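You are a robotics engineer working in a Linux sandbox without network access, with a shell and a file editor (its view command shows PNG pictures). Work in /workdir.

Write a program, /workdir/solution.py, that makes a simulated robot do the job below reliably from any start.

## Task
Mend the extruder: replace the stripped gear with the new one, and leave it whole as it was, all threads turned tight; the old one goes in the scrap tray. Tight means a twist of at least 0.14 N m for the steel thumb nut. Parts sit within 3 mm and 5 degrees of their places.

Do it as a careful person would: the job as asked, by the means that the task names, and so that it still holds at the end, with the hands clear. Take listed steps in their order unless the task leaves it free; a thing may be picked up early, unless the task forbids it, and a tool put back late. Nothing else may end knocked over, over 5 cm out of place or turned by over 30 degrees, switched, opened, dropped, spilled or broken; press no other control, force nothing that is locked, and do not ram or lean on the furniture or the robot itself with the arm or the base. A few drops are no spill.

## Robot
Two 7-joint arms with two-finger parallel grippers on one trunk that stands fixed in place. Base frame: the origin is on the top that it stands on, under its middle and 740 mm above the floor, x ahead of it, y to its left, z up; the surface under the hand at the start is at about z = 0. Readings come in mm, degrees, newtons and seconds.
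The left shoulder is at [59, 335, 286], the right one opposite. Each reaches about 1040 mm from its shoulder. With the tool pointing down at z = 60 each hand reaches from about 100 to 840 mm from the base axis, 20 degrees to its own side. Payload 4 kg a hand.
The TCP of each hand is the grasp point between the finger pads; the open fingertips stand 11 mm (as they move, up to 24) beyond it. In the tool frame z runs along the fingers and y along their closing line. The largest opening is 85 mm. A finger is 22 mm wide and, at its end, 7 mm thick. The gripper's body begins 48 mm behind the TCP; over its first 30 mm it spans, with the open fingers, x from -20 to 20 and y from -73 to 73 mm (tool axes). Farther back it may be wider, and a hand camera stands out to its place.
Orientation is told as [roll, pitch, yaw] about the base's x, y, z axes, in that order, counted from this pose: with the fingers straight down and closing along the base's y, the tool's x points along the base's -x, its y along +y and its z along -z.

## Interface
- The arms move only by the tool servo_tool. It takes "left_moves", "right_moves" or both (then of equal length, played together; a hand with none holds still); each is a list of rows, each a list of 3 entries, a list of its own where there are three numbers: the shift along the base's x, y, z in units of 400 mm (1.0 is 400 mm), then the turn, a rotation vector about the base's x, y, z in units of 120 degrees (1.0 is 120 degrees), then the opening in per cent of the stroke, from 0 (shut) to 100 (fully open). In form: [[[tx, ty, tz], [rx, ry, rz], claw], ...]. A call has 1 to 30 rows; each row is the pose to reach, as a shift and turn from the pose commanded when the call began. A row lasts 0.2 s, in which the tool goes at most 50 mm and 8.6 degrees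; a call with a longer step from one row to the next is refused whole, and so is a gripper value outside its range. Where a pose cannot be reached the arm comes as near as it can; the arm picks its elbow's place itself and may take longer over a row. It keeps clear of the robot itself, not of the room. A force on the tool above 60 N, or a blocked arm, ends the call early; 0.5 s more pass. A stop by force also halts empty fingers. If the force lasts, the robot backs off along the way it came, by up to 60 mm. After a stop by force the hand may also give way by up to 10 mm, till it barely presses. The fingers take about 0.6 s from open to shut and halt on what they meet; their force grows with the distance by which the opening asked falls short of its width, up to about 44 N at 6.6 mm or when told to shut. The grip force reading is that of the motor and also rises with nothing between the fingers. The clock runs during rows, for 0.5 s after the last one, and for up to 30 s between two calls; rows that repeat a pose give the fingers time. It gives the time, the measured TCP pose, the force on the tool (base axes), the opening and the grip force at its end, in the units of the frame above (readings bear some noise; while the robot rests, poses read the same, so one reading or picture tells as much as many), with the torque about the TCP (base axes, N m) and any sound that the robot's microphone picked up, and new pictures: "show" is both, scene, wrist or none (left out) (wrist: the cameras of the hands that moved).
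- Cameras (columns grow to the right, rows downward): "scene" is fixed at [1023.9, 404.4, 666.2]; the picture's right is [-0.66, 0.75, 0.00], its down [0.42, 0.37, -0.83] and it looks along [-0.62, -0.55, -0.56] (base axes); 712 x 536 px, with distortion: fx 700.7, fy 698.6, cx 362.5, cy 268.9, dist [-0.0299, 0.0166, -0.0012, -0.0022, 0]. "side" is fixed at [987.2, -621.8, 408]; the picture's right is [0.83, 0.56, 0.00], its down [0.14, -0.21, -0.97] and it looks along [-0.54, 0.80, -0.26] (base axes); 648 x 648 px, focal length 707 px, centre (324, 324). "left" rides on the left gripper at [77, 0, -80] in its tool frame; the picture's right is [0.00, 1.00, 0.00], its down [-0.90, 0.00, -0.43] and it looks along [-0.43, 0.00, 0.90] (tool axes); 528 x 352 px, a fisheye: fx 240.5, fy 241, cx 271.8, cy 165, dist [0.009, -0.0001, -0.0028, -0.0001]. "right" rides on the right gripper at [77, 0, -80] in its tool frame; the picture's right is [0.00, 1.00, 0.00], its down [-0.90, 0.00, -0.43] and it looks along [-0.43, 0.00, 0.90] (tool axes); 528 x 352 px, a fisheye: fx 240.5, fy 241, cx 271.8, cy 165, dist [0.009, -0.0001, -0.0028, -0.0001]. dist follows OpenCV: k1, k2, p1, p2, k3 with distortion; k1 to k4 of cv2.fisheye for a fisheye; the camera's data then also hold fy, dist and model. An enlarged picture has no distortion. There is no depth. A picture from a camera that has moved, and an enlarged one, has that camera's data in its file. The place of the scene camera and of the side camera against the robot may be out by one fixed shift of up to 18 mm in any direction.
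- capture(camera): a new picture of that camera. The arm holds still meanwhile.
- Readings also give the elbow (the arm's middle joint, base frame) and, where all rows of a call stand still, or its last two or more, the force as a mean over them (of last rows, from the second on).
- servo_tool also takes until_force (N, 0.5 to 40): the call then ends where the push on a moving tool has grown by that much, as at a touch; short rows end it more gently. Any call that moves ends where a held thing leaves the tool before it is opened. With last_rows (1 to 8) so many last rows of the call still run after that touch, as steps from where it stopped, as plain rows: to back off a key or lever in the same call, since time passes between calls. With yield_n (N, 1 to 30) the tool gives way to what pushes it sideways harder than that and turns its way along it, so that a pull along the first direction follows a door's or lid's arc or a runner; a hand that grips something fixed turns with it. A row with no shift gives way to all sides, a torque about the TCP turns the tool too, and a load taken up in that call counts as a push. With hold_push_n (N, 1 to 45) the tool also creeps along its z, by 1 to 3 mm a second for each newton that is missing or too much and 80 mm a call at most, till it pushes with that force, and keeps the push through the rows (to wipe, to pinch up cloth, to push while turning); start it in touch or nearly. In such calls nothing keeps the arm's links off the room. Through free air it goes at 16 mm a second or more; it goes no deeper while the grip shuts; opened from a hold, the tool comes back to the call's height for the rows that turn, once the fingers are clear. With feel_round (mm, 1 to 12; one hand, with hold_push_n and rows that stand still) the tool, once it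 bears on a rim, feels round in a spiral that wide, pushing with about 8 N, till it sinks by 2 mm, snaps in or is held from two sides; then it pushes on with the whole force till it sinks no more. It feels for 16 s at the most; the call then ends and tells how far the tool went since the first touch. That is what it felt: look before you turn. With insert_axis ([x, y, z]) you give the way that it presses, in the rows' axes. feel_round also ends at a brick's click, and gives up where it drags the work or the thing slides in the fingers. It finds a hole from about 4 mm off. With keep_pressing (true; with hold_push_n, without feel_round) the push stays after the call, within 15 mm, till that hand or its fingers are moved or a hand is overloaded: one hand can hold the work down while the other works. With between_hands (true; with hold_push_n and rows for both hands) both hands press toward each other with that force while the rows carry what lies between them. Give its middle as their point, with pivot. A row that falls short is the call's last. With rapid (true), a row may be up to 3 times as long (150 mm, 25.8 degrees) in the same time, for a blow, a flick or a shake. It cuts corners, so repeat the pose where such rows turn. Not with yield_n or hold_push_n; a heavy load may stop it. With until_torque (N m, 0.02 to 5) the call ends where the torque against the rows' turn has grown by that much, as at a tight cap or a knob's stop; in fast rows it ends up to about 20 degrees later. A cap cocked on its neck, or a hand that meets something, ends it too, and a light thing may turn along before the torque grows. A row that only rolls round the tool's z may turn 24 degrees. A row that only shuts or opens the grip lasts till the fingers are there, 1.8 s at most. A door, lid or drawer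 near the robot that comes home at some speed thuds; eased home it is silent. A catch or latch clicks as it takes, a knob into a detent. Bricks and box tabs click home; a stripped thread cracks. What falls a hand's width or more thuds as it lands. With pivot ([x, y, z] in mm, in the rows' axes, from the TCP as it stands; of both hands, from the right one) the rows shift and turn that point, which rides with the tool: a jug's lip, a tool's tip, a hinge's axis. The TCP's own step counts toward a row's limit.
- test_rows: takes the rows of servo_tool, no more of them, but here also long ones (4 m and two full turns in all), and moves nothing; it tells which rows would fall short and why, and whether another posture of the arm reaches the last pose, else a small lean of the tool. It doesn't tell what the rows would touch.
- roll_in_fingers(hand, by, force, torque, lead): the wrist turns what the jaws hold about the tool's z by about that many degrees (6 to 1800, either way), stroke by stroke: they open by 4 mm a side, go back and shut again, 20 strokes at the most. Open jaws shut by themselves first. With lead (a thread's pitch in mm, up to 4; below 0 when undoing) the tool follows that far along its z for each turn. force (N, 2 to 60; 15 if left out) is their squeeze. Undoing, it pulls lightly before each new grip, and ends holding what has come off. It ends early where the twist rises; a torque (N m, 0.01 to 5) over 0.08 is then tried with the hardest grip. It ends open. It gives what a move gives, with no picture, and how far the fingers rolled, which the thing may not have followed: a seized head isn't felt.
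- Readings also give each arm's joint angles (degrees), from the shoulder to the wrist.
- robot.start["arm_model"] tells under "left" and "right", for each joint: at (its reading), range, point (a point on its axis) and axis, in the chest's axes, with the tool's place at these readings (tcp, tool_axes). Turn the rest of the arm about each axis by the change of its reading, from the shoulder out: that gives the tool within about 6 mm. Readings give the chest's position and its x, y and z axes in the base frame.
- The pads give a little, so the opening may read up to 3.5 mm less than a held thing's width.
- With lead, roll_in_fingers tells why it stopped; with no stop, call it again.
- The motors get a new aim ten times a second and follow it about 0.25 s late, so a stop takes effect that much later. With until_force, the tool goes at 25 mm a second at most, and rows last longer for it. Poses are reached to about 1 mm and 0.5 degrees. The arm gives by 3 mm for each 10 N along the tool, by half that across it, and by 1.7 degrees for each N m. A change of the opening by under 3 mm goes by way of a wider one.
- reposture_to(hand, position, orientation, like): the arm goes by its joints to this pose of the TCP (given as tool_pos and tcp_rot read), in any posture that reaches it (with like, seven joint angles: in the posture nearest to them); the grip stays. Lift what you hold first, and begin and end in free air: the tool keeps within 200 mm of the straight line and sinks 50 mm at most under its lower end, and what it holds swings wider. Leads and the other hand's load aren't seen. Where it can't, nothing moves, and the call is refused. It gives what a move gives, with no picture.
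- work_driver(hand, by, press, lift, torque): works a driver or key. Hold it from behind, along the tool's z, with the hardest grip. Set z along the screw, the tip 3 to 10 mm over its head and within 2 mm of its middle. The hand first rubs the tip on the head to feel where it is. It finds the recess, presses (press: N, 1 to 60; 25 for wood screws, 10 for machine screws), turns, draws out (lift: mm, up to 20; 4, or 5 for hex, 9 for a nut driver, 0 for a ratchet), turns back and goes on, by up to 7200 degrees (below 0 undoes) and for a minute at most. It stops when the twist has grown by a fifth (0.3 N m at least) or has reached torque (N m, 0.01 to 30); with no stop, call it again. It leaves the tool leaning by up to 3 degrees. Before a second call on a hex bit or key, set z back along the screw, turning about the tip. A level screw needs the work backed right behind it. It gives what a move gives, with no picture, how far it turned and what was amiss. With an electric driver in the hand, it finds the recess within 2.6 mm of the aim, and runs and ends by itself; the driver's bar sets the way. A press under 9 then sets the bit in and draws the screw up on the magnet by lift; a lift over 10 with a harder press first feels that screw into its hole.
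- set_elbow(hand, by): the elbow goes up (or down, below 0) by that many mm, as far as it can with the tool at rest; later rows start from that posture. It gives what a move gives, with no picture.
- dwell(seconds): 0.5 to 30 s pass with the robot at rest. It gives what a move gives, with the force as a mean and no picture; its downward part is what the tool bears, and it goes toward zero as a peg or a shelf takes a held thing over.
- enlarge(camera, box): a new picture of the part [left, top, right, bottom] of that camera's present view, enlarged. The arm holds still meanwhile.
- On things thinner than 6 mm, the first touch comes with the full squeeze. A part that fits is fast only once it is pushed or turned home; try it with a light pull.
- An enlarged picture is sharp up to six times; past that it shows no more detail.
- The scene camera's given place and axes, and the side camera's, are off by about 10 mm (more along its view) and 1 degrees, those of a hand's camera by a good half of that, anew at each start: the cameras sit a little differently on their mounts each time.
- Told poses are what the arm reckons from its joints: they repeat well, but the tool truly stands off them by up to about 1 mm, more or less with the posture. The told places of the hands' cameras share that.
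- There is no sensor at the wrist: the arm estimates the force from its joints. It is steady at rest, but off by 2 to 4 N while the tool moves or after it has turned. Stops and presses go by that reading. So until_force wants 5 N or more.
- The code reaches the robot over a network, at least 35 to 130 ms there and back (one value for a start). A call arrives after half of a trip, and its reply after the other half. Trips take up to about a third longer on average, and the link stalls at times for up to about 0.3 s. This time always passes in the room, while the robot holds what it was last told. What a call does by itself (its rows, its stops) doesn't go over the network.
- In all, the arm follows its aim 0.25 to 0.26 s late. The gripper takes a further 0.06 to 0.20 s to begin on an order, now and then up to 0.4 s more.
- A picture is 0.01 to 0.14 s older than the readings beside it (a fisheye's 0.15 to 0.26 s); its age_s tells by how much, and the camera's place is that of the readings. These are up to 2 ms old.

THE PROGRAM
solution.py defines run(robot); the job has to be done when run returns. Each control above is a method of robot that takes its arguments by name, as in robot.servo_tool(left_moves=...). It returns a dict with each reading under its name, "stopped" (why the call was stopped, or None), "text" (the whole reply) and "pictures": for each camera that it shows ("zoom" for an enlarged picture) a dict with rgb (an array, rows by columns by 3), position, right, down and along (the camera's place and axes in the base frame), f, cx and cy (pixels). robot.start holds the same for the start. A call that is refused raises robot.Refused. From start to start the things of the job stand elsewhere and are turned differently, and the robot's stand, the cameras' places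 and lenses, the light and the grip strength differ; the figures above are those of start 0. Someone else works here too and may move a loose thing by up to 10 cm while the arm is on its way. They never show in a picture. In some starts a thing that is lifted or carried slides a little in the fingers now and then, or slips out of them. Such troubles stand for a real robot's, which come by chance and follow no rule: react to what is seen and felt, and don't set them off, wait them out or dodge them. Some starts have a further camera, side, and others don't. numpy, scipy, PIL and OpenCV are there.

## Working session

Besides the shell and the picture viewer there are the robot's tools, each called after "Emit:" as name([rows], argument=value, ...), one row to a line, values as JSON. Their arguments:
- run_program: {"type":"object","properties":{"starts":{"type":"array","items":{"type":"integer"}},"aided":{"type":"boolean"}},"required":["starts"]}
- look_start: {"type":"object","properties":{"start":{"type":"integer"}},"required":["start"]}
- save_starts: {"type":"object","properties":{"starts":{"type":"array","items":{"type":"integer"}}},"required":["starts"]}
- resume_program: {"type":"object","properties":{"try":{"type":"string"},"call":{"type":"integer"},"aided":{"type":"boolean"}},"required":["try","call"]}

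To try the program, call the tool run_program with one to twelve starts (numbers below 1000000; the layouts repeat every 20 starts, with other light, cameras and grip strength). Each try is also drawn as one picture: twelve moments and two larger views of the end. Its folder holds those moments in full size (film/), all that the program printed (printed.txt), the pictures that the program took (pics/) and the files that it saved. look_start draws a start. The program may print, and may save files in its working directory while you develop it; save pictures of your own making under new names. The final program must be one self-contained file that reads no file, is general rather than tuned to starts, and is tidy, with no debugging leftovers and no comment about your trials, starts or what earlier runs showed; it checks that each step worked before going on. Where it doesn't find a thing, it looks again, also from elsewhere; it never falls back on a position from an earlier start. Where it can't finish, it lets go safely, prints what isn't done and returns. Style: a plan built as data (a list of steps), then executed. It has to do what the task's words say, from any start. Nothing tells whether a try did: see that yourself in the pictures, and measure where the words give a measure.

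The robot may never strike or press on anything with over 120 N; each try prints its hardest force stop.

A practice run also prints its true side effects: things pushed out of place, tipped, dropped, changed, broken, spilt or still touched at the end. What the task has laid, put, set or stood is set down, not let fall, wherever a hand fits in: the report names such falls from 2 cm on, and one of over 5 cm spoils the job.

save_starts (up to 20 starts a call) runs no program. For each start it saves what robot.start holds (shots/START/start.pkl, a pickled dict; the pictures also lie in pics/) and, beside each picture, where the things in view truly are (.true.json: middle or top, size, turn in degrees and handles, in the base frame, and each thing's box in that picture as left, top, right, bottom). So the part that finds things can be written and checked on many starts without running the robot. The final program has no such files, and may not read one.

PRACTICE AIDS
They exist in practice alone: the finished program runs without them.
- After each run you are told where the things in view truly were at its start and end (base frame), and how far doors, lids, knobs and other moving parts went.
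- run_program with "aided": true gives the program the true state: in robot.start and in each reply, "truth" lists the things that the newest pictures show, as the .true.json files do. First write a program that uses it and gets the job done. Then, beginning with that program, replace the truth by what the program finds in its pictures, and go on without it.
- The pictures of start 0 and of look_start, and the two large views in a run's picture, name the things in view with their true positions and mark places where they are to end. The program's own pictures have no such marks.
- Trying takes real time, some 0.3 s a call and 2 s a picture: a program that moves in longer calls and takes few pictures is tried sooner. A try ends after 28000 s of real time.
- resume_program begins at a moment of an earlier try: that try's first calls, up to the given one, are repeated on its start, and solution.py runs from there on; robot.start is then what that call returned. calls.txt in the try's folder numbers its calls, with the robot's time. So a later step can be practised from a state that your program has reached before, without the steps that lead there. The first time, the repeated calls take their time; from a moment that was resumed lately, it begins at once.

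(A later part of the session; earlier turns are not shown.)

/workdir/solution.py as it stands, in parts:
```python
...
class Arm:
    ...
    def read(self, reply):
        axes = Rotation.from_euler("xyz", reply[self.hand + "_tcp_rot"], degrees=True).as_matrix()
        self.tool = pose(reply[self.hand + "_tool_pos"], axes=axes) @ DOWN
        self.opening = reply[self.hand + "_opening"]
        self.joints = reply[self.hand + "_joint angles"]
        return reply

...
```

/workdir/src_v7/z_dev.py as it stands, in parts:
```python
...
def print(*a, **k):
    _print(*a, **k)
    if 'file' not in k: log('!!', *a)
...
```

Emit:
run_program(starts=[148,149,150,151,152,153,154,155,156,157,158,159])

```text
start 148: the program ran to its end; ended at 866 s after 372 calls; force stops 0; side effects: none; picture: runs/052_start148/film.png
truly, at the start (base frame, mm): new gear middle [529.0, -154.0, 18.0], turned -58.0 degrees; gear housing middle [540.0, -1.0, 66.0], turned 90.0 degrees; housing cover middle [540.0, 0.0, 81.0], turned 90.0 degrees; steel thumb nut middle [554.0, -39.0, 92.0], turned 90.0 degrees; steel thumb nut middle [526.0, 39.0, 92.0], turned 90.0 degrees; scrap tray top [516.0, 114.0, 13.0], turned 90.0 degrees; scrap tray middle [516.0, 114.0, 20.0], turned 90.0 degrees; extruder motor middle [540.0, 0.0, 53.0], turned 90.0 degrees; extruder leaflet middle [243.0, -38.0, 133.0], turned 87.0 degrees; extruder project board middle [540.0, 0.0, 25.0], turned 90.0 degrees; yellow patch plug middle [438.0, -378.0, 14.0], turned 90.0 degrees; yellow patch lead middle [305.0, -378.0, 12.0]; blue t-shirt middle [323.0, 473.0, 34.0], its own corners (two of the hem, then the upper outer ends) [[324.0, 542.0, 2.0], [323.0, 486.0, 1.0], [230.0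, 445.0, 1.0], [405.0, 532.0, 5.0]], the middle of its top edge [318.0, 382.0, 2.0], 21% lying open
truly, at the end (base frame, mm): new gear middle [540.0, 12.0, 66.0], turned -65.0 degrees; gear housing middle [540.0, -1.0, 66.0], turned 90.0 degrees; housing cover middle [540.0, 0.0, 81.0], turned 90.0 degrees; steel thumb nut middle [554.0, -39.0, 92.0], turned 86.0 degrees; steel thumb nut middle [525.0, 39.0, 92.0], turned 87.0 degrees; stripped gear middle [520.0, 102.0, 22.0], turned 45.0 degrees; scrap tray top [516.0, 114.0, 13.0], turned 90.0 degrees; extruder motor middle [540.0, 0.0, 53.0], turned 90.0 degrees; extruder project board middle [540.0, 0.0, 25.0], turned 90.0 degrees; scrap tray middle [516.0, 114.0, 20.0], turned 90.0 degrees; extruder leaflet middle [243.0, -38.0, 133.0], turned 87.0 degrees; blue t-shirt middle [323.0, 473.0, 34.0], its own corners (two of the hem, then the upper outer ends) [[324.0, 542.0, 2.0], [323.0, 486.0, 1.0], [230.0, 445.0, 1.0], [405.0, 532.0, 5.0]], the middle of its top edge [318.0, 382.0, 2.0], 21% lying open; yellow patch plug middle [438.0, -378.0, 14.0], turned 90.0 degrees; yellow patch lead middle [305.0, -378.0, 12.0]
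The extruder is mended.

start 149: the program ran to its end; ended at 932 s after 426 calls; force stops 0; side effects: none; picture: runs/052_start149/film.png
truly, at the start (base frame, mm): new gear middle [532.0, -142.0, 18.0], turned -136.0 degrees; gear housing middle [540.0, -1.0, 66.0], turned 90.0 degrees; housing cover middle [540.0, 0.0, 81.0], turned 90.0 degrees; steel thumb nut middle [554.0, -39.0, 92.0], turned 90.0 degrees; steel thumb nut middle [526.0, 39.0, 92.0], turned 90.0 degrees; scrap tray top [442.0, -29.0, 13.0], turned -174.0 degrees; extruder leaflet middle [256.0, 17.0, 133.0], turned 92.0 degrees; extruder motor middle [540.0, 0.0, 53.0], turned 90.0 degrees; scrap tray middle [442.0, -29.0, 20.0], turned -174.0 degrees; extruder project board middle [540.0, 0.0, 25.0], turned 90.0 degrees; yellow patch plug middle [438.0, -378.0, 14.0], turned 90.0 degrees; yellow patch lead middle [305.0, -378.0, 12.0]; blue t-shirt middle [323.0, 473.0, 34.0], its own corners (two of the hem, then the upper outer ends) [[324.0, 542.0, 2.0], [323.0, 486.0, 1.0], [230.0, 445.0, 1.0], [405.0, 532.0, 5.0]], the middle of its top edge [318.0, 382.0, 2.0], 21% lying open
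truly, at the end (base frame, mm): new gear middle [540.0, 11.0, 66.0], turned -152.0 degrees; gear housing middle [541.0, -2.0, 66.0], turned 90.0 degrees; housing cover middle [541.0, -1.0, 81.0], turned 90.0 degrees; steel thumb nut middle [554.0, -40.0, 92.0], turned 87.0 degrees; steel thumb nut middle [527.0, 39.0, 92.0], turned 85.0 degrees; stripped gear middle [454.0, -26.0, 22.0], turned 43.0 degrees; scrap tray top [442.0, -29.0, 13.0], turned -174.0 degrees; extruder motor middle [540.0, 0.0, 53.0], turned 90.0 degrees; extruder project board middle [540.0, 0.0, 25.0], turned 90.0 degrees; scrap tray middle [442.0, -29.0, 20.0], turned -174.0 degrees; extruder leaflet middle [256.0, 17.0, 133.0], turned 92.0 degrees; blue t-shirt middle [323.0, 473.0, 34.0], its own corners (two of the hem, then the upper outer ends) [[324.0, 542.0, 2.0], [323.0, 486.0, 1.0], [230.0, 445.0, 1.0], [405.0, 532.0, 5.0]], the middle of its top edge [318.0, 382.0, 2.0], 21% lying open; yellow patch plug middle [438.0, -378.0, 14.0], turned 90.0 degrees; yellow patch lead middle [305.0, -378.0, 12.0]
put the gear housing back: the housing does not lie as it was seen
screw the first thumb nut tight: the first nut no longer sits square in the fingers
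The extruder is mended.

start 150: the program ran to its end; ended at 853 s after 371 calls; force stops 0; side effects: none; picture: runs/052_start150/film.png
truly, at the start (base frame, mm): new gear middle [725.0, -226.0, 18.0], turned -166.0 degrees; gear housing middle [590.0, -101.0, 66.0], turned 90.0 degrees; housing cover middle [590.0, -100.0, 81.0], turned 90.0 degrees; steel thumb nut middle [604.0, -139.0, 92.0], turned 90.0 degrees; steel thumb nut middle [576.0, -61.0, 92.0], turned 90.0 degrees; scrap tray top [534.0, 22.0, 13.0], turned -77.0 degrees; extruder motor middle [590.0, -100.0, 53.0], turned 90.0 degrees; extruder leaflet middle [302.0, -94.0, 133.0], turned 83.0 degrees; extruder project board middle [590.0, -100.0, 25.0], turned 90.0 degrees; yellow patch plug middle [488.0, -478.0, 14.0], turned 90.0 degrees; scrap tray middle [534.0, 22.0, 20.0], turned -77.0 degrees; yellow patch lead middle [355.0, -478.0, 12.0]; blue t-shirt middle [373.0, 373.0, 34.0], its own corners (two of the hem, then the upper outer ends) [[373.0, 442.0, 2.0], [373.0, 386.0, 1.0], [280.0, 345.0, 1.0], [455.0, 432.0, 5.0]], the middle of its top edge [368.0, 282.0, 2.0], 21% lying open; yellow patch plug middle [222.0, -478.0, 14.0], turned 90.0 degrees; patch lead board middle [355.0, -578.0, 5.0], turned 90.0 degrees
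truly, at the end (base frame, mm): new gear middle [590.0, -89.0, 66.0], turned -173.0 degrees; gear housing middle [590.0, -101.0, 66.0], turned 90.0 degrees; housing cover middle [590.0, -100.0, 81.0], turned 90.0 degrees; steel thumb nut middle [604.0, -139.0, 92.0], turned 71.0 degrees; steel thumb nut middle [575.0, -61.0, 92.0], turned 80.0 degrees; stripped gear middle [540.0, 11.0, 22.0], turned 149.0 degrees; scrap tray top [534.0, 22.0, 13.0], turned -77.0 degrees; extruder motor middle [589.0, -100.0, 53.0], turned 90.0 degrees; extruder project board middle [590.0, -100.0, 25.0], turned 90.0 degrees; scrap tray middle [534.0, 22.0, 20.0], turned -77.0 degrees; extruder leaflet middle [302.0, -94.0, 133.0], turned 83.0 degrees; blue t-shirt middle [373.0, 373.0, 34.0], its own corners (two of the hem, then the upper outer ends) [[373.0, 442.0, 2.0], [373.0, 386.0, 1.0], [280.0, 345.0, 1.0], [455.0, 432.0, 5.0]], the middle of its top edge [368.0, 282.0, 2.0], 21% lying open; yellow patch plug middle [488.0, -478.0, 14.0], turned 90.0 degrees; yellow patch lead middle [355.0, -478.0, 12.0]
The extruder is mended.

start 151: the program ran to its end; ended at 873 s after 382 calls; force stops 0; side effects: none; picture: runs/052_start151/film.png
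truly, at the start (base frame, mm): new gear middle [558.0, -87.0, 18.0], turned 1.0 degrees; gear housing middle [540.0, -1.0, 66.0], turned 90.0 degrees; housing cover middle [540.0, 0.0, 81.0], turned 90.0 degrees; steel thumb nut middle [554.0, -39.0, 92.0], turned 90.0 degrees; steel thumb nut middle [526.0, 39.0, 92.0], turned 90.0 degrees; scrap tray top [513.0, 134.0, 13.0], turned 35.0 degrees; scrap tray middle [513.0, 134.0, 20.0], turned 35.0 degrees; extruder leaflet middle [243.0, 20.0, 133.0], turned 98.0 degrees; extruder motor middle [540.0, 0.0, 53.0], turned 90.0 degrees; extruder project board middle [540.0, 0.0, 25.0], turned 90.0 degrees; yellow patch plug middle [438.0, -378.0, 14.0], turned 90.0 degrees; yellow patch lead middle [305.0, -378.0, 12.0]
truly, at the end (base frame, mm): new gear middle [539.0, 12.0, 66.0], turned -1.0 degrees; gear housing middle [541.0, 0.0, 66.0], turned 90.0 degrees; housing cover middle [540.0, 0.0, 81.0], turned 90.0 degrees; steel thumb nut middle [554.0, -39.0, 92.0], turned 85.0 degrees; steel thumb nut middle [526.0, 39.0, 92.0], turned 84.0 degrees; stripped gear middle [511.0, 127.0, 22.0], turned 98.0 degrees; scrap tray top [513.0, 134.0, 13.0], turned 35.0 degrees; extruder motor middle [540.0, 0.0, 53.0], turned 90.0 degrees; extruder project board middle [540.0, 0.0, 25.0], turned 90.0 degrees; scrap tray middle [513.0, 134.0, 20.0], turned 35.0 degrees; blue t-shirt middle [323.0, 473.0, 34.0], its own corners (two of the hem, then the upper outer ends) [[323.0, 542.0, 2.0], [323.0, 486.0, 1.0], [229.0, 446.0, 1.0], [405.0, 533.0, 5.0]], the middle of its top edge [318.0, 382.0, 2.0], 21% lying open; extruder leaflet middle [243.0, 20.0, 133.0], turned 98.0 degrees; yellow patch plug middle [438.0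, -378.0, 14.0], turned 90.0 degrees; yellow patch lead middle [305.0, -378.0, 12.0]
put the cover back: a move was cut short (stopped in row 7 (right hand): the held thing left the tool; the commanded pose is now the measured one)
The extruder is mended.

start 152: the program ran to its end; ended at 837 s after 366 calls; force stops 0; side effects: none; picture: runs/052_start152/film.png
truly, at the start (base frame, mm): new gear middle [654.0, -76.0, 18.0], turned 78.0 degrees; gear housing middle [590.0, -51.0, 66.0], turned 90.0 degrees; housing cover middle [590.0, -50.0, 81.0], turned 90.0 degrees; steel thumb nut middle [604.0, -89.0, 92.0], turned 90.0 degrees; steel thumb nut middle [576.0, -11.0, 92.0], turned 90.0 degrees; scrap tray top [532.0, 78.0, 13.0], turned -27.0 degrees; extruder leaflet middle [296.0, -74.0, 133.0], turned 86.0 degrees; scrap tray middle [532.0, 78.0, 20.0], turned -27.0 degrees; extruder motor middle [590.0, -50.0, 53.0], turned 90.0 degrees; extruder project board middle [590.0, -50.0, 25.0], turned 90.0 degrees; blue t-shirt middle [373.0, 423.0, 34.0], its own corners (two of the hem, then the upper outer ends) [[374.0, 492.0, 2.0], [373.0, 436.0, 1.0], [280.0, 395.0, 1.0], [455.0, 482.0, 5.0]], the middle of its top edge [368.0, 332.0, 2.0], 21% lying open; yellow patch plug middle [488.0, -428.0, 14.0], turned 90.0 degrees; yellow patch lead middle [355.0, -428.0, 12.0]; yellow patch plug middle [222.0, -428.0, 14.0], turned 90.0 degrees
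truly, at the end (base frame, mm): new gear middle [590.0, -38.0, 66.0], turned 155.0 degrees; gear housing middle [591.0, -52.0, 66.0], turned 90.0 degrees; housing cover middle [590.0, -51.0, 81.0], turned 90.0 degrees; steel thumb nut middle [604.0, -89.0, 92.0], turned 69.0 degrees; steel thumb nut middle [576.0, -11.0, 92.0], turned 59.0 degrees; stripped gear middle [541.0, 68.0, 22.0], turned 89.0 degrees; scrap tray top [532.0, 78.0, 13.0], turned -27.0 degrees; extruder motor middle [590.0, -50.0, 53.0], turned 90.0 degrees; extruder project board middle [590.0, -50.0, 25.0], turned 90.0 degrees; scrap tray middle [532.0, 78.0, 20.0], turned -27.0 degrees; extruder leaflet middle [296.0, -74.0, 133.0], turned 86.0 degrees; blue t-shirt middle [373.0, 423.0, 34.0], its own corners (two of the hem, then the upper outer ends) [[374.0, 492.0, 2.0], [373.0, 436.0, 1.0], [280.0, 395.0, 1.0], [455.0, 482.0, 5.0]], the middle of its top edge [368.0, 332.0, 2.0], 21% lying open; yellow patch plug middle [488.0, -428.0, 14.0], turned 90.0 degrees; yellow patch lead middle [355.0, -428.0, 12.0]
The extruder is mended.

start 153: the program ran to its end; ended at 852 s after 381 calls; force stops 0; side effects: none; picture: runs/052_start153/film.png
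truly, at the start (base frame, mm): new gear middle [670.0, -131.0, 9.0], turned 46.0 degrees; gear housing middle [490.0, -51.0, 66.0], turned 90.0 degrees; housing cover middle [490.0, -50.0, 81.0], turned 90.0 degrees; steel thumb nut middle [504.0, -89.0, 92.0], turned 90.0 degrees; steel thumb nut middle [476.0, -11.0, 92.0], turned 90.0 degrees; scrap tray top [415.0, 115.0, 13.0], turned 90.0 degrees; extruder leaflet middle [194.0, -25.0, 133.0], turned 87.0 degrees; scrap tray middle [415.0, 115.0, 20.0], turned 90.0 degrees; yellow patch plug middle [388.0, -428.0, 14.0], turned 90.0 degrees; extruder motor middle [490.0, -50.0, 53.0], turned 90.0 degrees; extruder project board middle [490.0, -50.0, 25.0], turned 90.0 degrees; yellow patch lead middle [255.0, -428.0, 12.0]
truly, at the end (base frame, mm): new gear middle [490.0, -38.0, 66.0], turned 43.0 degrees; gear housing middle [491.0, -52.0, 66.0], turned 91.0 degrees; housing cover middle [491.0, -51.0, 81.0], turned 90.0 degrees; steel thumb nut middle [504.0, -89.0, 92.0], turned 70.0 degrees; steel thumb nut middle [476.0, -11.0, 92.0], turned 68.0 degrees; stripped gear middle [421.0, 103.0, 22.0], turned 29.0 degrees; scrap tray top [415.0, 115.0, 13.0], turned 90.0 degrees; extruder motor middle [490.0, -50.0, 53.0], turned 90.0 degrees; extruder project board middle [490.0, -50.0, 25.0], turned 90.0 degrees; blue t-shirt middle [273.0, 423.0, 34.0], its own corners (two of the hem, then the upper outer ends) [[274.0, 492.0, 2.0], [273.0, 436.0, 1.0], [180.0, 395.0, 1.0], [355.0, 482.0, 5.0]], the middle of its top edge [268.0, 332.0, 2.0], 21% lying open; extruder leaflet middle [194.0, -25.0, 133.0], turned 87.0 degrees; scrap tray middle [415.0, 115.0, 20.0], turned 90.0 degrees; yellow patch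 plug middle [388.0, -428.0, 14.0], turned 90.0 degrees; yellow patch lead middle [255.0, -428.0, 12.0]
put the cover back: the cover does not lie as it was seen
The extruder is mended.

start 154: the program ran to its end; ended at 881 s after 368 calls; force stops 0; side effects: none; picture: runs/052_start154/film.png
truly, at the start (base frame, mm): new gear middle [519.0, -138.0, 18.0], turned 175.0 degrees; gear housing middle [490.0, -51.0, 66.0], turned 90.0 degrees; housing cover middle [490.0, -50.0, 81.0], turned 90.0 degrees; steel thumb nut middle [504.0, -89.0, 92.0], turned 90.0 degrees; steel thumb nut middle [476.0, -11.0, 92.0], turned 90.0 degrees; scrap tray top [415.0, 115.0, 13.0], turned 90.0 degrees; scrap tray middle [415.0, 115.0, 20.0], turned 90.0 degrees; extruder motor middle [490.0, -50.0, 53.0], turned 90.0 degrees; extruder leaflet middle [216.0, -25.0, 133.0], turned 88.0 degrees; extruder project board middle [490.0, -50.0, 25.0], turned 90.0 degrees; yellow patch plug middle [388.0, -428.0, 14.0], turned 90.0 degrees; blue t-shirt middle [273.0, 423.0, 34.0], its own corners (two of the hem, then the upper outer ends) [[274.0, 492.0, 2.0], [273.0, 436.0, 1.0], [180.0, 395.0, 1.0], [355.0, 482.0, 5.0]], the middle of its top edge [268.0, 332.0, 2.0], 21% lying open
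truly, at the end (base frame, mm): new gear middle [490.0, -39.0, 66.0], turned 179.0 degrees; gear housing middle [491.0, -51.0, 66.0], turned 90.0 degrees; housing cover middle [491.0, -51.0, 81.0], turned 90.0 degrees; steel thumb nut middle [504.0, -89.0, 92.0], turned 71.0 degrees; steel thumb nut middle [476.0, -11.0, 92.0], turned 69.0 degrees; stripped gear middle [421.0, 103.0, 22.0], turned 30.0 degrees; scrap tray top [415.0, 115.0, 13.0], turned 90.0 degrees; extruder motor middle [490.0, -50.0, 53.0], turned 90.0 degrees; extruder project board middle [490.0, -50.0, 25.0], turned 90.0 degrees; extruder leaflet middle [216.0, -25.0, 133.0], turned 88.0 degrees; blue t-shirt middle [273.0, 423.0, 34.0], its own corners (two of the hem, then the upper outer ends) [[274.0, 492.0, 2.0], [273.0, 436.0, 1.0], [180.0, 395.0, 1.0], [355.0, 482.0, 5.0]], the middle of its top edge [268.0, 332.0, 2.0], 21% lying open; scrap tray middle [415.0, 115.0, 20.0], turned 90.0 degrees; yellow patch plug middle [388.0, -428.0, 14.0], turned 90.0 degrees; yellow patch lead middle [255.0, -428.0, 12.0]
The extruder is mended.

start 155: the program ran to its end; ended at 899 s after 392 calls; force stops 0; side effects: none; picture: runs/052_start155/film.png
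truly, at the start (base frame, mm): new gear middle [690.0, -142.0, 18.0], turned 147.0 degrees; gear housing middle [590.0, 49.0, 66.0], turned 90.0 degrees; housing cover middle [590.0, 50.0, 81.0], turned 90.0 degrees; steel thumb nut middle [604.0, 11.0, 92.0], turned 90.0 degrees; steel thumb nut middle [576.0, 89.0, 92.0], turned 90.0 degrees; scrap tray top [596.0, 187.0, 13.0], turned -124.0 degrees; extruder leaflet middle [306.0, 9.0, 133.0], turned 96.0 degrees; yellow patch plug middle [488.0, -328.0, 14.0], turned 90.0 degrees; yellow patch lead middle [355.0, -328.0, 12.0]; extruder motor middle [590.0, 50.0, 53.0], turned 90.0 degrees; scrap tray middle [596.0, 187.0, 20.0], turned -124.0 degrees; yellow patch plug middle [222.0, -328.0, 14.0], turned 90.0 degrees; extruder project board middle [590.0, 50.0, 25.0], turned 90.0 degrees; patch lead board middle [355.0, -428.0, 5.0], turned 90.0 degrees; blue t-shirt middle [373.0, 523.0, 34.0], its own corners (two of the hem, then the upper outer ends) [[374.0, 592.0, 2.0], [373.0, 536.0, 1.0], [280.0, 495.0, 1.0], [455.0, 582.0, 5.0]], the middle of its top edge [368.0, 432.0, 2.0], 21% lying open
truly, at the end (base frame, mm): new gear middle [590.0, 61.0, 66.0], turned 152.0 degrees; gear housing middle [591.0, 49.0, 66.0], turned 90.0 degrees; housing cover middle [590.0, 49.0, 81.0], turned 90.0 degrees; steel thumb nut middle [604.0, 11.0, 92.0], turned -50.0 degrees; steel thumb nut middle [576.0, 89.0, 92.0], turned 85.0 degrees; stripped gear middle [593.0, 174.0, 22.0], turned 102.0 degrees; scrap tray top [596.0, 187.0, 13.0], turned -124.0 degrees; extruder motor middle [590.0, 50.0, 53.0], turned 90.0 degrees; extruder project board middle [590.0, 50.0, 25.0], turned 90.0 degrees; extruder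 leaflet middle [306.0, 9.0, 133.0], turned 96.0 degrees; scrap tray middle [596.0, 187.0, 20.0], turned -124.0 degrees; blue t-shirt middle [373.0, 523.0, 34.0], its own corners (two of the hem, then the upper outer ends) [[374.0, 592.0, 2.0], [373.0, 536.0, 1.0], [280.0, 495.0, 1.0], [455.0, 582.0, 5.0]], the middle of its top edge [368.0, 432.0, 2.0], 21% lying open; yellow patch plug middle [488.0, -328.0, 14.0], turned 90.0 degrees; yellow patch lead middle [355.0, -328.0, 12.0]
screw the first thumb nut tight: the first nut does not lie as it was seen
The extruder is mended.

start 156: the program ran to its end; ended at 866 s after 382 calls; force stops 0; side effects: none; picture: runs/052_start156/film.png
truly, at the start (base frame, mm): new gear middle [540.0, -25.0, 18.0], turned 93.0 degrees; gear housing middle [540.0, -151.0, 66.0], turned 90.0 degrees; housing cover middle [540.0, -150.0, 81.0], turned 90.0 degrees; steel thumb nut middle [554.0, -189.0, 92.0], turned 90.0 degrees; steel thumb nut middle [526.0, -111.0, 92.0], turned 90.0 degrees; scrap tray top [435.0, -146.0, 13.0], turned -76.0 degrees; extruder leaflet middle [266.0, -169.0, 133.0], turned 92.0 degrees; scrap tray middle [435.0, -146.0, 20.0], turned -76.0 degrees; extruder motor middle [540.0, -150.0, 53.0], turned 90.0 degrees; extruder project board middle [540.0, -150.0, 25.0], turned 90.0 degrees; yellow patch plug middle [438.0, -528.0, 14.0], turned 90.0 degrees; yellow patch lead middle [305.0, -528.0, 12.0]; blue t-shirt middle [323.0, 323.0, 34.0], its own corners (two of the hem, then the upper outer ends) [[323.0, 392.0, 2.0], [323.0, 336.0, 1.0], [229.0, 296.0, 1.0], [405.0, 383.0, 5.0]], the middle of its top edge [318.0, 232.0, 2.0], 21% lying open
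truly, at the end (base frame, mm): new gear middle [539.0, -139.0, 66.0], turned 98.0 degrees; gear housing middle [539.0, -152.0, 66.0], turned 91.0 degrees; housing cover middle [539.0, -151.0, 81.0], turned 90.0 degrees; steel thumb nut middle [554.0, -189.0, 92.0], turned 81.0 degrees; steel thumb nut middle [525.0, -111.0, 92.0], turned 141.0 degrees; stripped gear middle [440.0, -148.0, 22.0], turned 29.0 degrees; scrap tray top [434.0, -146.0, 13.0], turned -76.0 degrees; extruder motor middle [539.0, -150.0, 53.0], turned 91.0 degrees; extruder project board middle [539.0, -150.0, 25.0], turned 90.0 degrees; scrap tray middle [434.0, -146.0, 20.0], turned -76.0 degrees; extruder leaflet middle [266.0, -169.0, 133.0], turned 92.0 degrees; blue t-shirt middle [323.0, 323.0, 34.0], its own corners (two of the hem, then the upper outer ends) [[323.0, 392.0, 2.0], [323.0, 336.0, 1.0], [229.0, 296.0, 1.0], [405.0, 383.0, 5.0]], the middle of its top edge [318.0, 232.0, 2.0], 21% lying open; yellow patch plug middle [438.0, -528.0, 14.0], turned 90.0 degrees; yellow patch lead middle [305.0, -528.0, 12.0]
screw the second thumb nut tight: the second nut does not lie as it was seen
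The extruder is mended.

start 157: the program ran to its end; ended at 1030 s after 432 calls; force stops 0; side effects: none; picture: runs/052_start157/film.png
truly, at the start (base frame, mm): new gear middle [643.0, -241.0, 14.0], turned -144.0 degrees; gear housing middle [490.0, -51.0, 66.0], turned 90.0 degrees; housing cover middle [490.0, -50.0, 81.0], turned 90.0 degrees; steel thumb nut middle [504.0, -89.0, 92.0], turned 90.0 degrees; steel thumb nut middle [476.0, -11.0, 92.0], turned 90.0 degrees; scrap tray top [415.0, 115.0, 13.0], turned 90.0 degrees; extruder motor middle [490.0, -50.0, 53.0], turned 90.0 degrees; scrap tray middle [415.0, 115.0, 20.0], turned 90.0 degrees; extruder leaflet middle [209.0, -51.0, 133.0], turned 97.0 degrees; extruder project board middle [490.0, -50.0, 25.0], turned 90.0 degrees; yellow patch plug middle [388.0, -428.0, 14.0], turned 90.0 degrees; yellow patch lead middle [255.0, -428.0, 12.0]; blue t-shirt middle [273.0, 423.0, 34.0], its own corners (two of the hem, then the upper outer ends) [[273.0, 492.0, 2.0], [273.0, 436.0, 1.0], [179.0, 396.0, 1.0], [355.0, 483.0, 5.0]], the middle of its top edge [268.0, 332.0, 2.0], 21% lying open
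truly, at the end (base frame, mm): new gear middle [489.0, -38.0, 66.0], turned 125.0 degrees; gear housing middle [490.0, -51.0, 66.0], turned 90.0 degrees; housing cover middle [490.0, -49.0, 81.0], turned 90.0 degrees; steel thumb nut middle [504.0, -89.0, 92.0], turned 126.0 degrees; steel thumb nut middle [476.0, -11.0, 92.0], turned 85.0 degrees; stripped gear middle [420.0, 104.0, 22.0], turned 16.0 degrees; scrap tray top [415.0, 115.0, 13.0], turned 90.0 degrees; extruder motor middle [490.0, -50.0, 53.0], turned 90.0 degrees; extruder project board middle [490.0, -50.0, 25.0], turned 90.0 degrees; extruder leaflet middle [209.0, -51.0, 133.0], turned 97.0 degrees; blue t-shirt middle [273.0, 423.0, 34.0], its own corners (two of the hem, then the upper outer ends) [[273.0, 492.0, 2.0], [273.0, 436.0, 1.0], [179.0, 396.0, 1.0], [355.0, 483.0, 5.0]], the middle of its top edge [268.0, 332.0, 2.0], 21% lying open; scrap tray middle [415.0, 115.0, 20.0], turned 90.0 degrees; yellow patch plug middle [388.0, -428.0, 14.0], turned 90.0 degrees; yellow patch lead middle [255.0, -428.0, 12.0]
undo the first thumb nut: a move was cut short (stopped in row 6 (right hand): the held thing left the tool; the commanded pose is now the measured one)
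The extruder is mended.

start 158: the program ran to its end; ended at 891 s after 383 calls; force stops 0; side effects: none; picture: runs/052_start158/film.png
truly, at the start (base frame, mm): new gear middle [689.0, -32.0, 18.0], turned -1.0 degrees; gear housing middle [590.0, -51.0, 66.0], turned 90.0 degrees; housing cover middle [590.0, -50.0, 81.0], turned 90.0 degrees; steel thumb nut middle [604.0, -89.0, 92.0], turned 90.0 degrees; steel thumb nut middle [576.0, -11.0, 92.0], turned 90.0 degrees; scrap tray top [569.0, 86.0, 13.0], turned 8.0 degrees; extruder leaflet middle [296.0, -58.0, 133.0], turned 82.0 degrees; extruder motor middle [590.0, -50.0, 53.0], turned 90.0 degrees; scrap tray middle [569.0, 86.0, 20.0], turned 8.0 degrees; yellow patch plug middle [488.0, -428.0, 14.0], turned 90.0 degrees; yellow patch lead middle [355.0, -428.0, 12.0]; extruder project board middle [590.0, -50.0, 25.0], turned 90.0 degrees; blue t-shirt middle [373.0, 423.0, 34.0], its own corners (two of the hem, then the upper outer ends) [[374.0, 492.0, 2.0], [373.0, 436.0, 1.0], [280.0, 395.0, 1.0], [455.0, 482.0, 5.0]], the middle of its top edge [368.0, 332.0, 2.0], 21% lying open
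truly, at the end (base frame, mm): new gear middle [590.0, -38.0, 66.0], turned -2.0 degrees; gear housing middle [590.0, -51.0, 66.0], turned 90.0 degrees; housing cover middle [590.0, -51.0, 81.0], turned 90.0 degrees; steel thumb nut middle [604.0, -89.0, 92.0], turned 81.0 degrees; steel thumb nut middle [576.0, -11.0, 92.0], turned 80.0 degrees; stripped gear middle [570.0, 81.0, 22.0], turned 88.0 degrees; scrap tray top [569.0, 86.0, 13.0], turned 8.0 degrees; extruder motor middle [590.0, -50.0, 53.0], turned 90.0 degrees; extruder project board middle [590.0, -50.0, 25.0], turned 90.0 degrees; scrap tray middle [569.0, 86.0, 20.0], turned 8.0 degrees; extruder leaflet middle [296.0, -58.0, 133.0], turned 82.0 degrees; blue t-shirt middle [373.0, 423.0, 34.0], its own corners (two of the hem, then the upper outer ends) [[374.0, 492.0, 2.0], [373.0, 436.0, 1.0], [280.0, 395.0, 1.0], [455.0, 482.0, 5.0]], the middle of its top edge [368.0, 332.0, 2.0], 21% lying open; yellow patch plug middle [488.0, -428.0, 14.0], turned 90.0 degrees; yellow patch lead middle [355.0, -428.0, 12.0]
The extruder is mended.

start 159: the program ran to its end; ended at 875 s after 397 calls; force stops 0; side effects: none; picture: runs/052_start159/film.png
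truly, at the start (base frame, mm): new gear middle [645.0, -192.0, 18.0], turned -89.0 degrees; gear housing middle [540.0, -1.0, 66.0], turned 90.0 degrees; housing cover middle [540.0, 0.0, 81.0], turned 90.0 degrees; steel thumb nut middle [554.0, -39.0, 92.0], turned 90.0 degrees; steel thumb nut middle [526.0, 39.0, 92.0], turned 90.0 degrees; scrap tray top [465.0, 165.0, 13.0], turned 90.0 degrees; scrap tray middle [465.0, 165.0, 20.0], turned 90.0 degrees; extruder leaflet middle [263.0, -9.0, 133.0], turned 93.0 degrees; extruder motor middle [540.0, 0.0, 53.0], turned 90.0 degrees; extruder project board middle [540.0, 0.0, 25.0], turned 90.0 degrees; yellow patch plug middle [438.0, -378.0, 14.0], turned 90.0 degrees; yellow patch lead middle [305.0, -378.0, 12.0]; blue t-shirt middle [323.0, 473.0, 34.0], its own corners (two of the hem, then the upper outer ends) [[324.0, 542.0, 2.0], [323.0, 486.0, 1.0], [230.0, 445.0, 1.0], [405.0, 532.0, 5.0]], the middle of its top edge [318.0, 382.0, 2.0], 21% lying open; patch lead board middle [305.0, -478.0, 5.0], turned 90.0 degrees
truly, at the end (base frame, mm): new gear middle [540.0, 12.0, 66.0], turned -99.0 degrees; gear housing middle [540.0, -1.0, 66.0], turned 90.0 degrees; housing cover middle [540.0, 0.0, 81.0], turned 90.0 degrees; steel thumb nut middle [554.0, -39.0, 92.0], turned 86.0 degrees; steel thumb nut middle [526.0, 39.0, 92.0], turned 88.0 degrees; stripped gear middle [471.0, 153.0, 22.0], turned 28.0 degrees; scrap tray top [465.0, 165.0, 13.0], turned 90.0 degrees; extruder motor middle [540.0, 0.0, 53.0], turned 90.0 degrees; extruder project board middle [541.0, 0.0, 25.0], turned 90.0 degrees; extruder leaflet middle [263.0, -9.0, 133.0], turned 93.0 degrees; blue t-shirt middle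 [323.0, 473.0, 34.0], its own corners (two of the hem, then the upper outer ends) [[324.0, 542.0, 2.0], [323.0, 486.0, 1.0], [230.0, 445.0, 1.0], [405.0, 532.0, 5.0]], the middle of its top edge [318.0, 382.0, 2.0], 21% lying open; scrap tray middle [465.0, 165.0, 20.0], turned 90.0 degrees; yellow patch plug middle [438.0, -378.0, 14.0], turned 90.0 degrees; yellow patch lead middle [305.0, -378.0, 12.0]
fit the new gear: the new gear does not lie as it was seen
The extruder is mended.
```

```bash
cd /workdir; df -h /workdir | tail -1
```

```text
/dev/vda        252G   13G   69G  16% /
```

View /workdir/runs/052_start157/film.png

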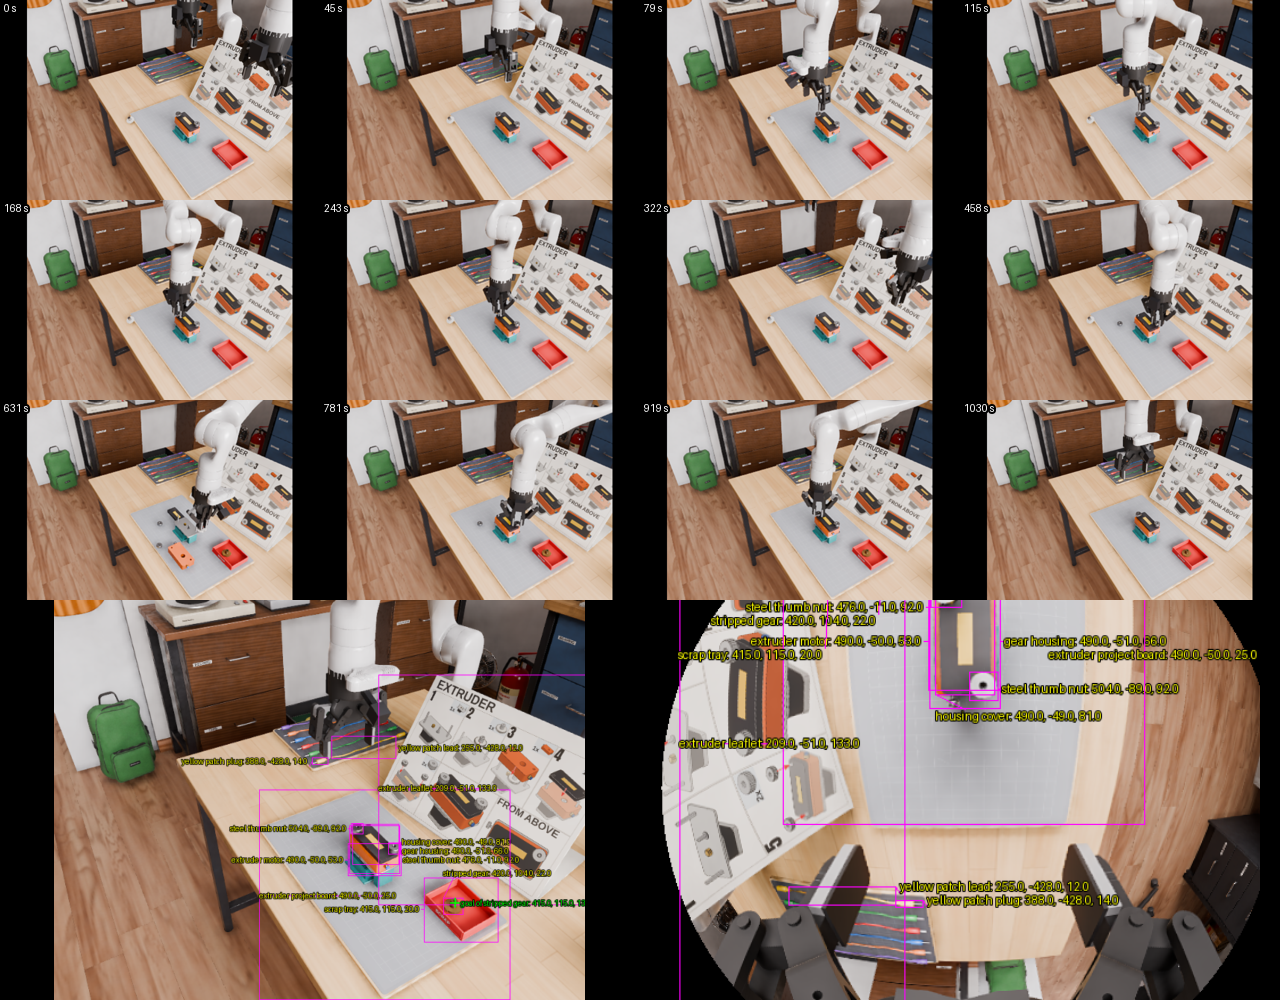

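```bash
cd /workdir && cmp solution.py final_v7.py && echo same && python lint.py 2>&1 | tail -5; python -c "import ast;ast.parse(open('solution.py').read());print('parses')"; grep -n -i -E "open\(|pickle|truth|imwrite|\.save\(|start [0-9]|trial|earlier run" solution.py; wc -l solution.py; sed -n 1,40p solution.py; tail -70 solution.py
```

```text
same
unused def run
[] []
parses
574:        trial, cover = unpack(values)
577:            pixels = view.pixels(apply(inverse(view.tool @ trial) @ cover, points))
1586 solution.py
"""Mend the extruder: take it apart, swap the stripped gear for the new one, and build it up again.

The nearer hand does the work; the other one only helps to turn over a part that has fallen upside
down. The working hand's camera is first calibrated on the label of the cover. Parts are then
measured by fitting edge models to enlarged pictures: before each grip, in the fingers, and after
each step. Lengths are in mm, angles in degrees, and poses are 4 x 4 matrices in the base frame.
"""
import contextlib
import itertools
from dataclasses import dataclass, replace

import cv2
import numpy as np
from scipy.optimize import least_squares
from scipy.spatial.transform import Rotation


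# ---------------------------------------------------------------- geometry

def turn(vector):
    return Rotation.from_rotvec(vector, degrees=True).as_matrix()


def turn_vector(matrix):
    return Rotation.from_matrix(matrix[:3, :3]).as_rotvec(degrees=True)


def pose(place=(0, 0, 0), yaw=0.0, axes=None):
    result = np.eye(4)
    result[:3, :3] = turn([0, 0, yaw]) if axes is None else axes
    result[:3, 3] = place
    return result


def apply(frame, points):
    return np.asarray(points, float) @ frame[:3, :3].T + frame[:3, 3]


def inverse(frame):
    return np.linalg.inv(frame)
            arm.roll_to(arm.clockwise, max(foot, NUT_Z) - 0.5 - (arm.aim @ self.hold)[2, 3], claw=width - 4.5)
            self.hold = inverse(nut.lie.grip(0))
            arm.roll_to(arm.anticlockwise, max(foot, NUT_Z) - (arm.aim @ self.hold)[2, 3], claw=width + 9)
        tight = 0
        for _ in range(6):
            tight = tight + 1 if "torque asked for" in arm.twist(by=720, torque=TIGHT_TORQUE, lead=PITCH) else 0
            if tight == 2:
                break
        self.let_go()
        self.check_seat(nut)
        if tight < 2:
            raise Trouble(f"the {nut.name} does not get tight")

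    def stand_clear(self):
        self.arm.claw = STROKE
        self.stand_over(self.motor.top(), WORK_YAW, 100, 150)


@dataclass(frozen=True)
class Step:
    aim: str
    action: str
    part: str = None


PLAN = [
    Step("find the extruder", "find_extruder"),
    Step("find the scrap tray", "find", "tray"),
    Step("find the new gear", "find", "new gear"),
    Step("undo the first thumb nut", "take_off", "first nut"),
    Step("undo the second thumb nut", "take_off", "second nut"),
    Step("take off the cover", "take_off", "cover"),
    Step("take off the gear housing", "take_off", "housing"),
    Step("put the stripped gear in the scrap tray", "scrap", "old gear"),
    Step("fit the new gear", "put_on", "new gear"),
    Step("put the gear housing back", "put_on", "housing"),
    Step("put the cover back", "put_on", "cover"),
    Step("screw the second thumb nut tight", "screw_on", "second nut"),
    Step("screw the first thumb nut tight", "screw_on", "first nut"),
    Step("see that the stripped gear is still in the scrap tray", "scrap", "old gear"),
    Step("bring the hand clear", "stand_clear"),
]
WAYS_OUT = [Step("set down what is held", "free_hand"), Step("let go", "abandon")]
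ATTEMPTS = 5


def carry_out(job, step):
    """Do a step, over again if need be. Tells whether it is done."""
    parts = [job.parts[step.part]] if step.part else []
    for attempt in range(ATTEMPTS):
        try:
            if attempt:
                job.free_hand()
            getattr(job, step.action)(*parts)
            return True
        except (Trouble, job.robot.Refused) as trouble:
            print(f"{step.aim}: {trouble}")
    return False


def run(robot):
    job = Job(robot)
    for number, step in enumerate(PLAN):
        if not carry_out(job, step):
            for way in WAYS_OUT:
                if carry_out(job, way):
                    break
            print("Not done: " + "; ".join(rest.aim for rest in PLAN[number:]))
            return
    print("The extruder is mended.")
```

```bash
cd /workdir && for d in runs/052_start*; do echo "== $d"; tail -4 $d/printed.txt; done
```

```text
== runs/052_start148
The extruder is mended.
== runs/052_start149
put the gear housing back: the housing does not lie as it was seen
screw the first thumb nut tight: the first nut no longer sits square in the fingers
The extruder is mended.
== runs/052_start150
The extruder is mended.
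== runs/052_start151
put the cover back: a move was cut short (stopped in row 7 (right hand): the held thing left the tool; the commanded pose is now the measured one)
The extruder is mended.
== runs/052_start152
The extruder is mended.
== runs/052_start153
put the cover back: the cover does not lie as it was seen
The extruder is mended.
== runs/052_start154
The extruder is mended.
== runs/052_start155
screw the first thumb nut tight: the first nut does not lie as it was seen
The extruder is mended.
== runs/052_start156
screw the second thumb nut tight: the second nut does not lie as it was seen
The extruder is mended.
== runs/052_start157
undo the first thumb nut: a move was cut short (stopped in row 6 (right hand): the held thing left the tool; the commanded pose is now the measured one)
The extruder is mended.
== runs/052_start158
The extruder is mended.
== runs/052_start159
fit the new gear: the new gear does not lie as it was seen
The extruder is mended.
```

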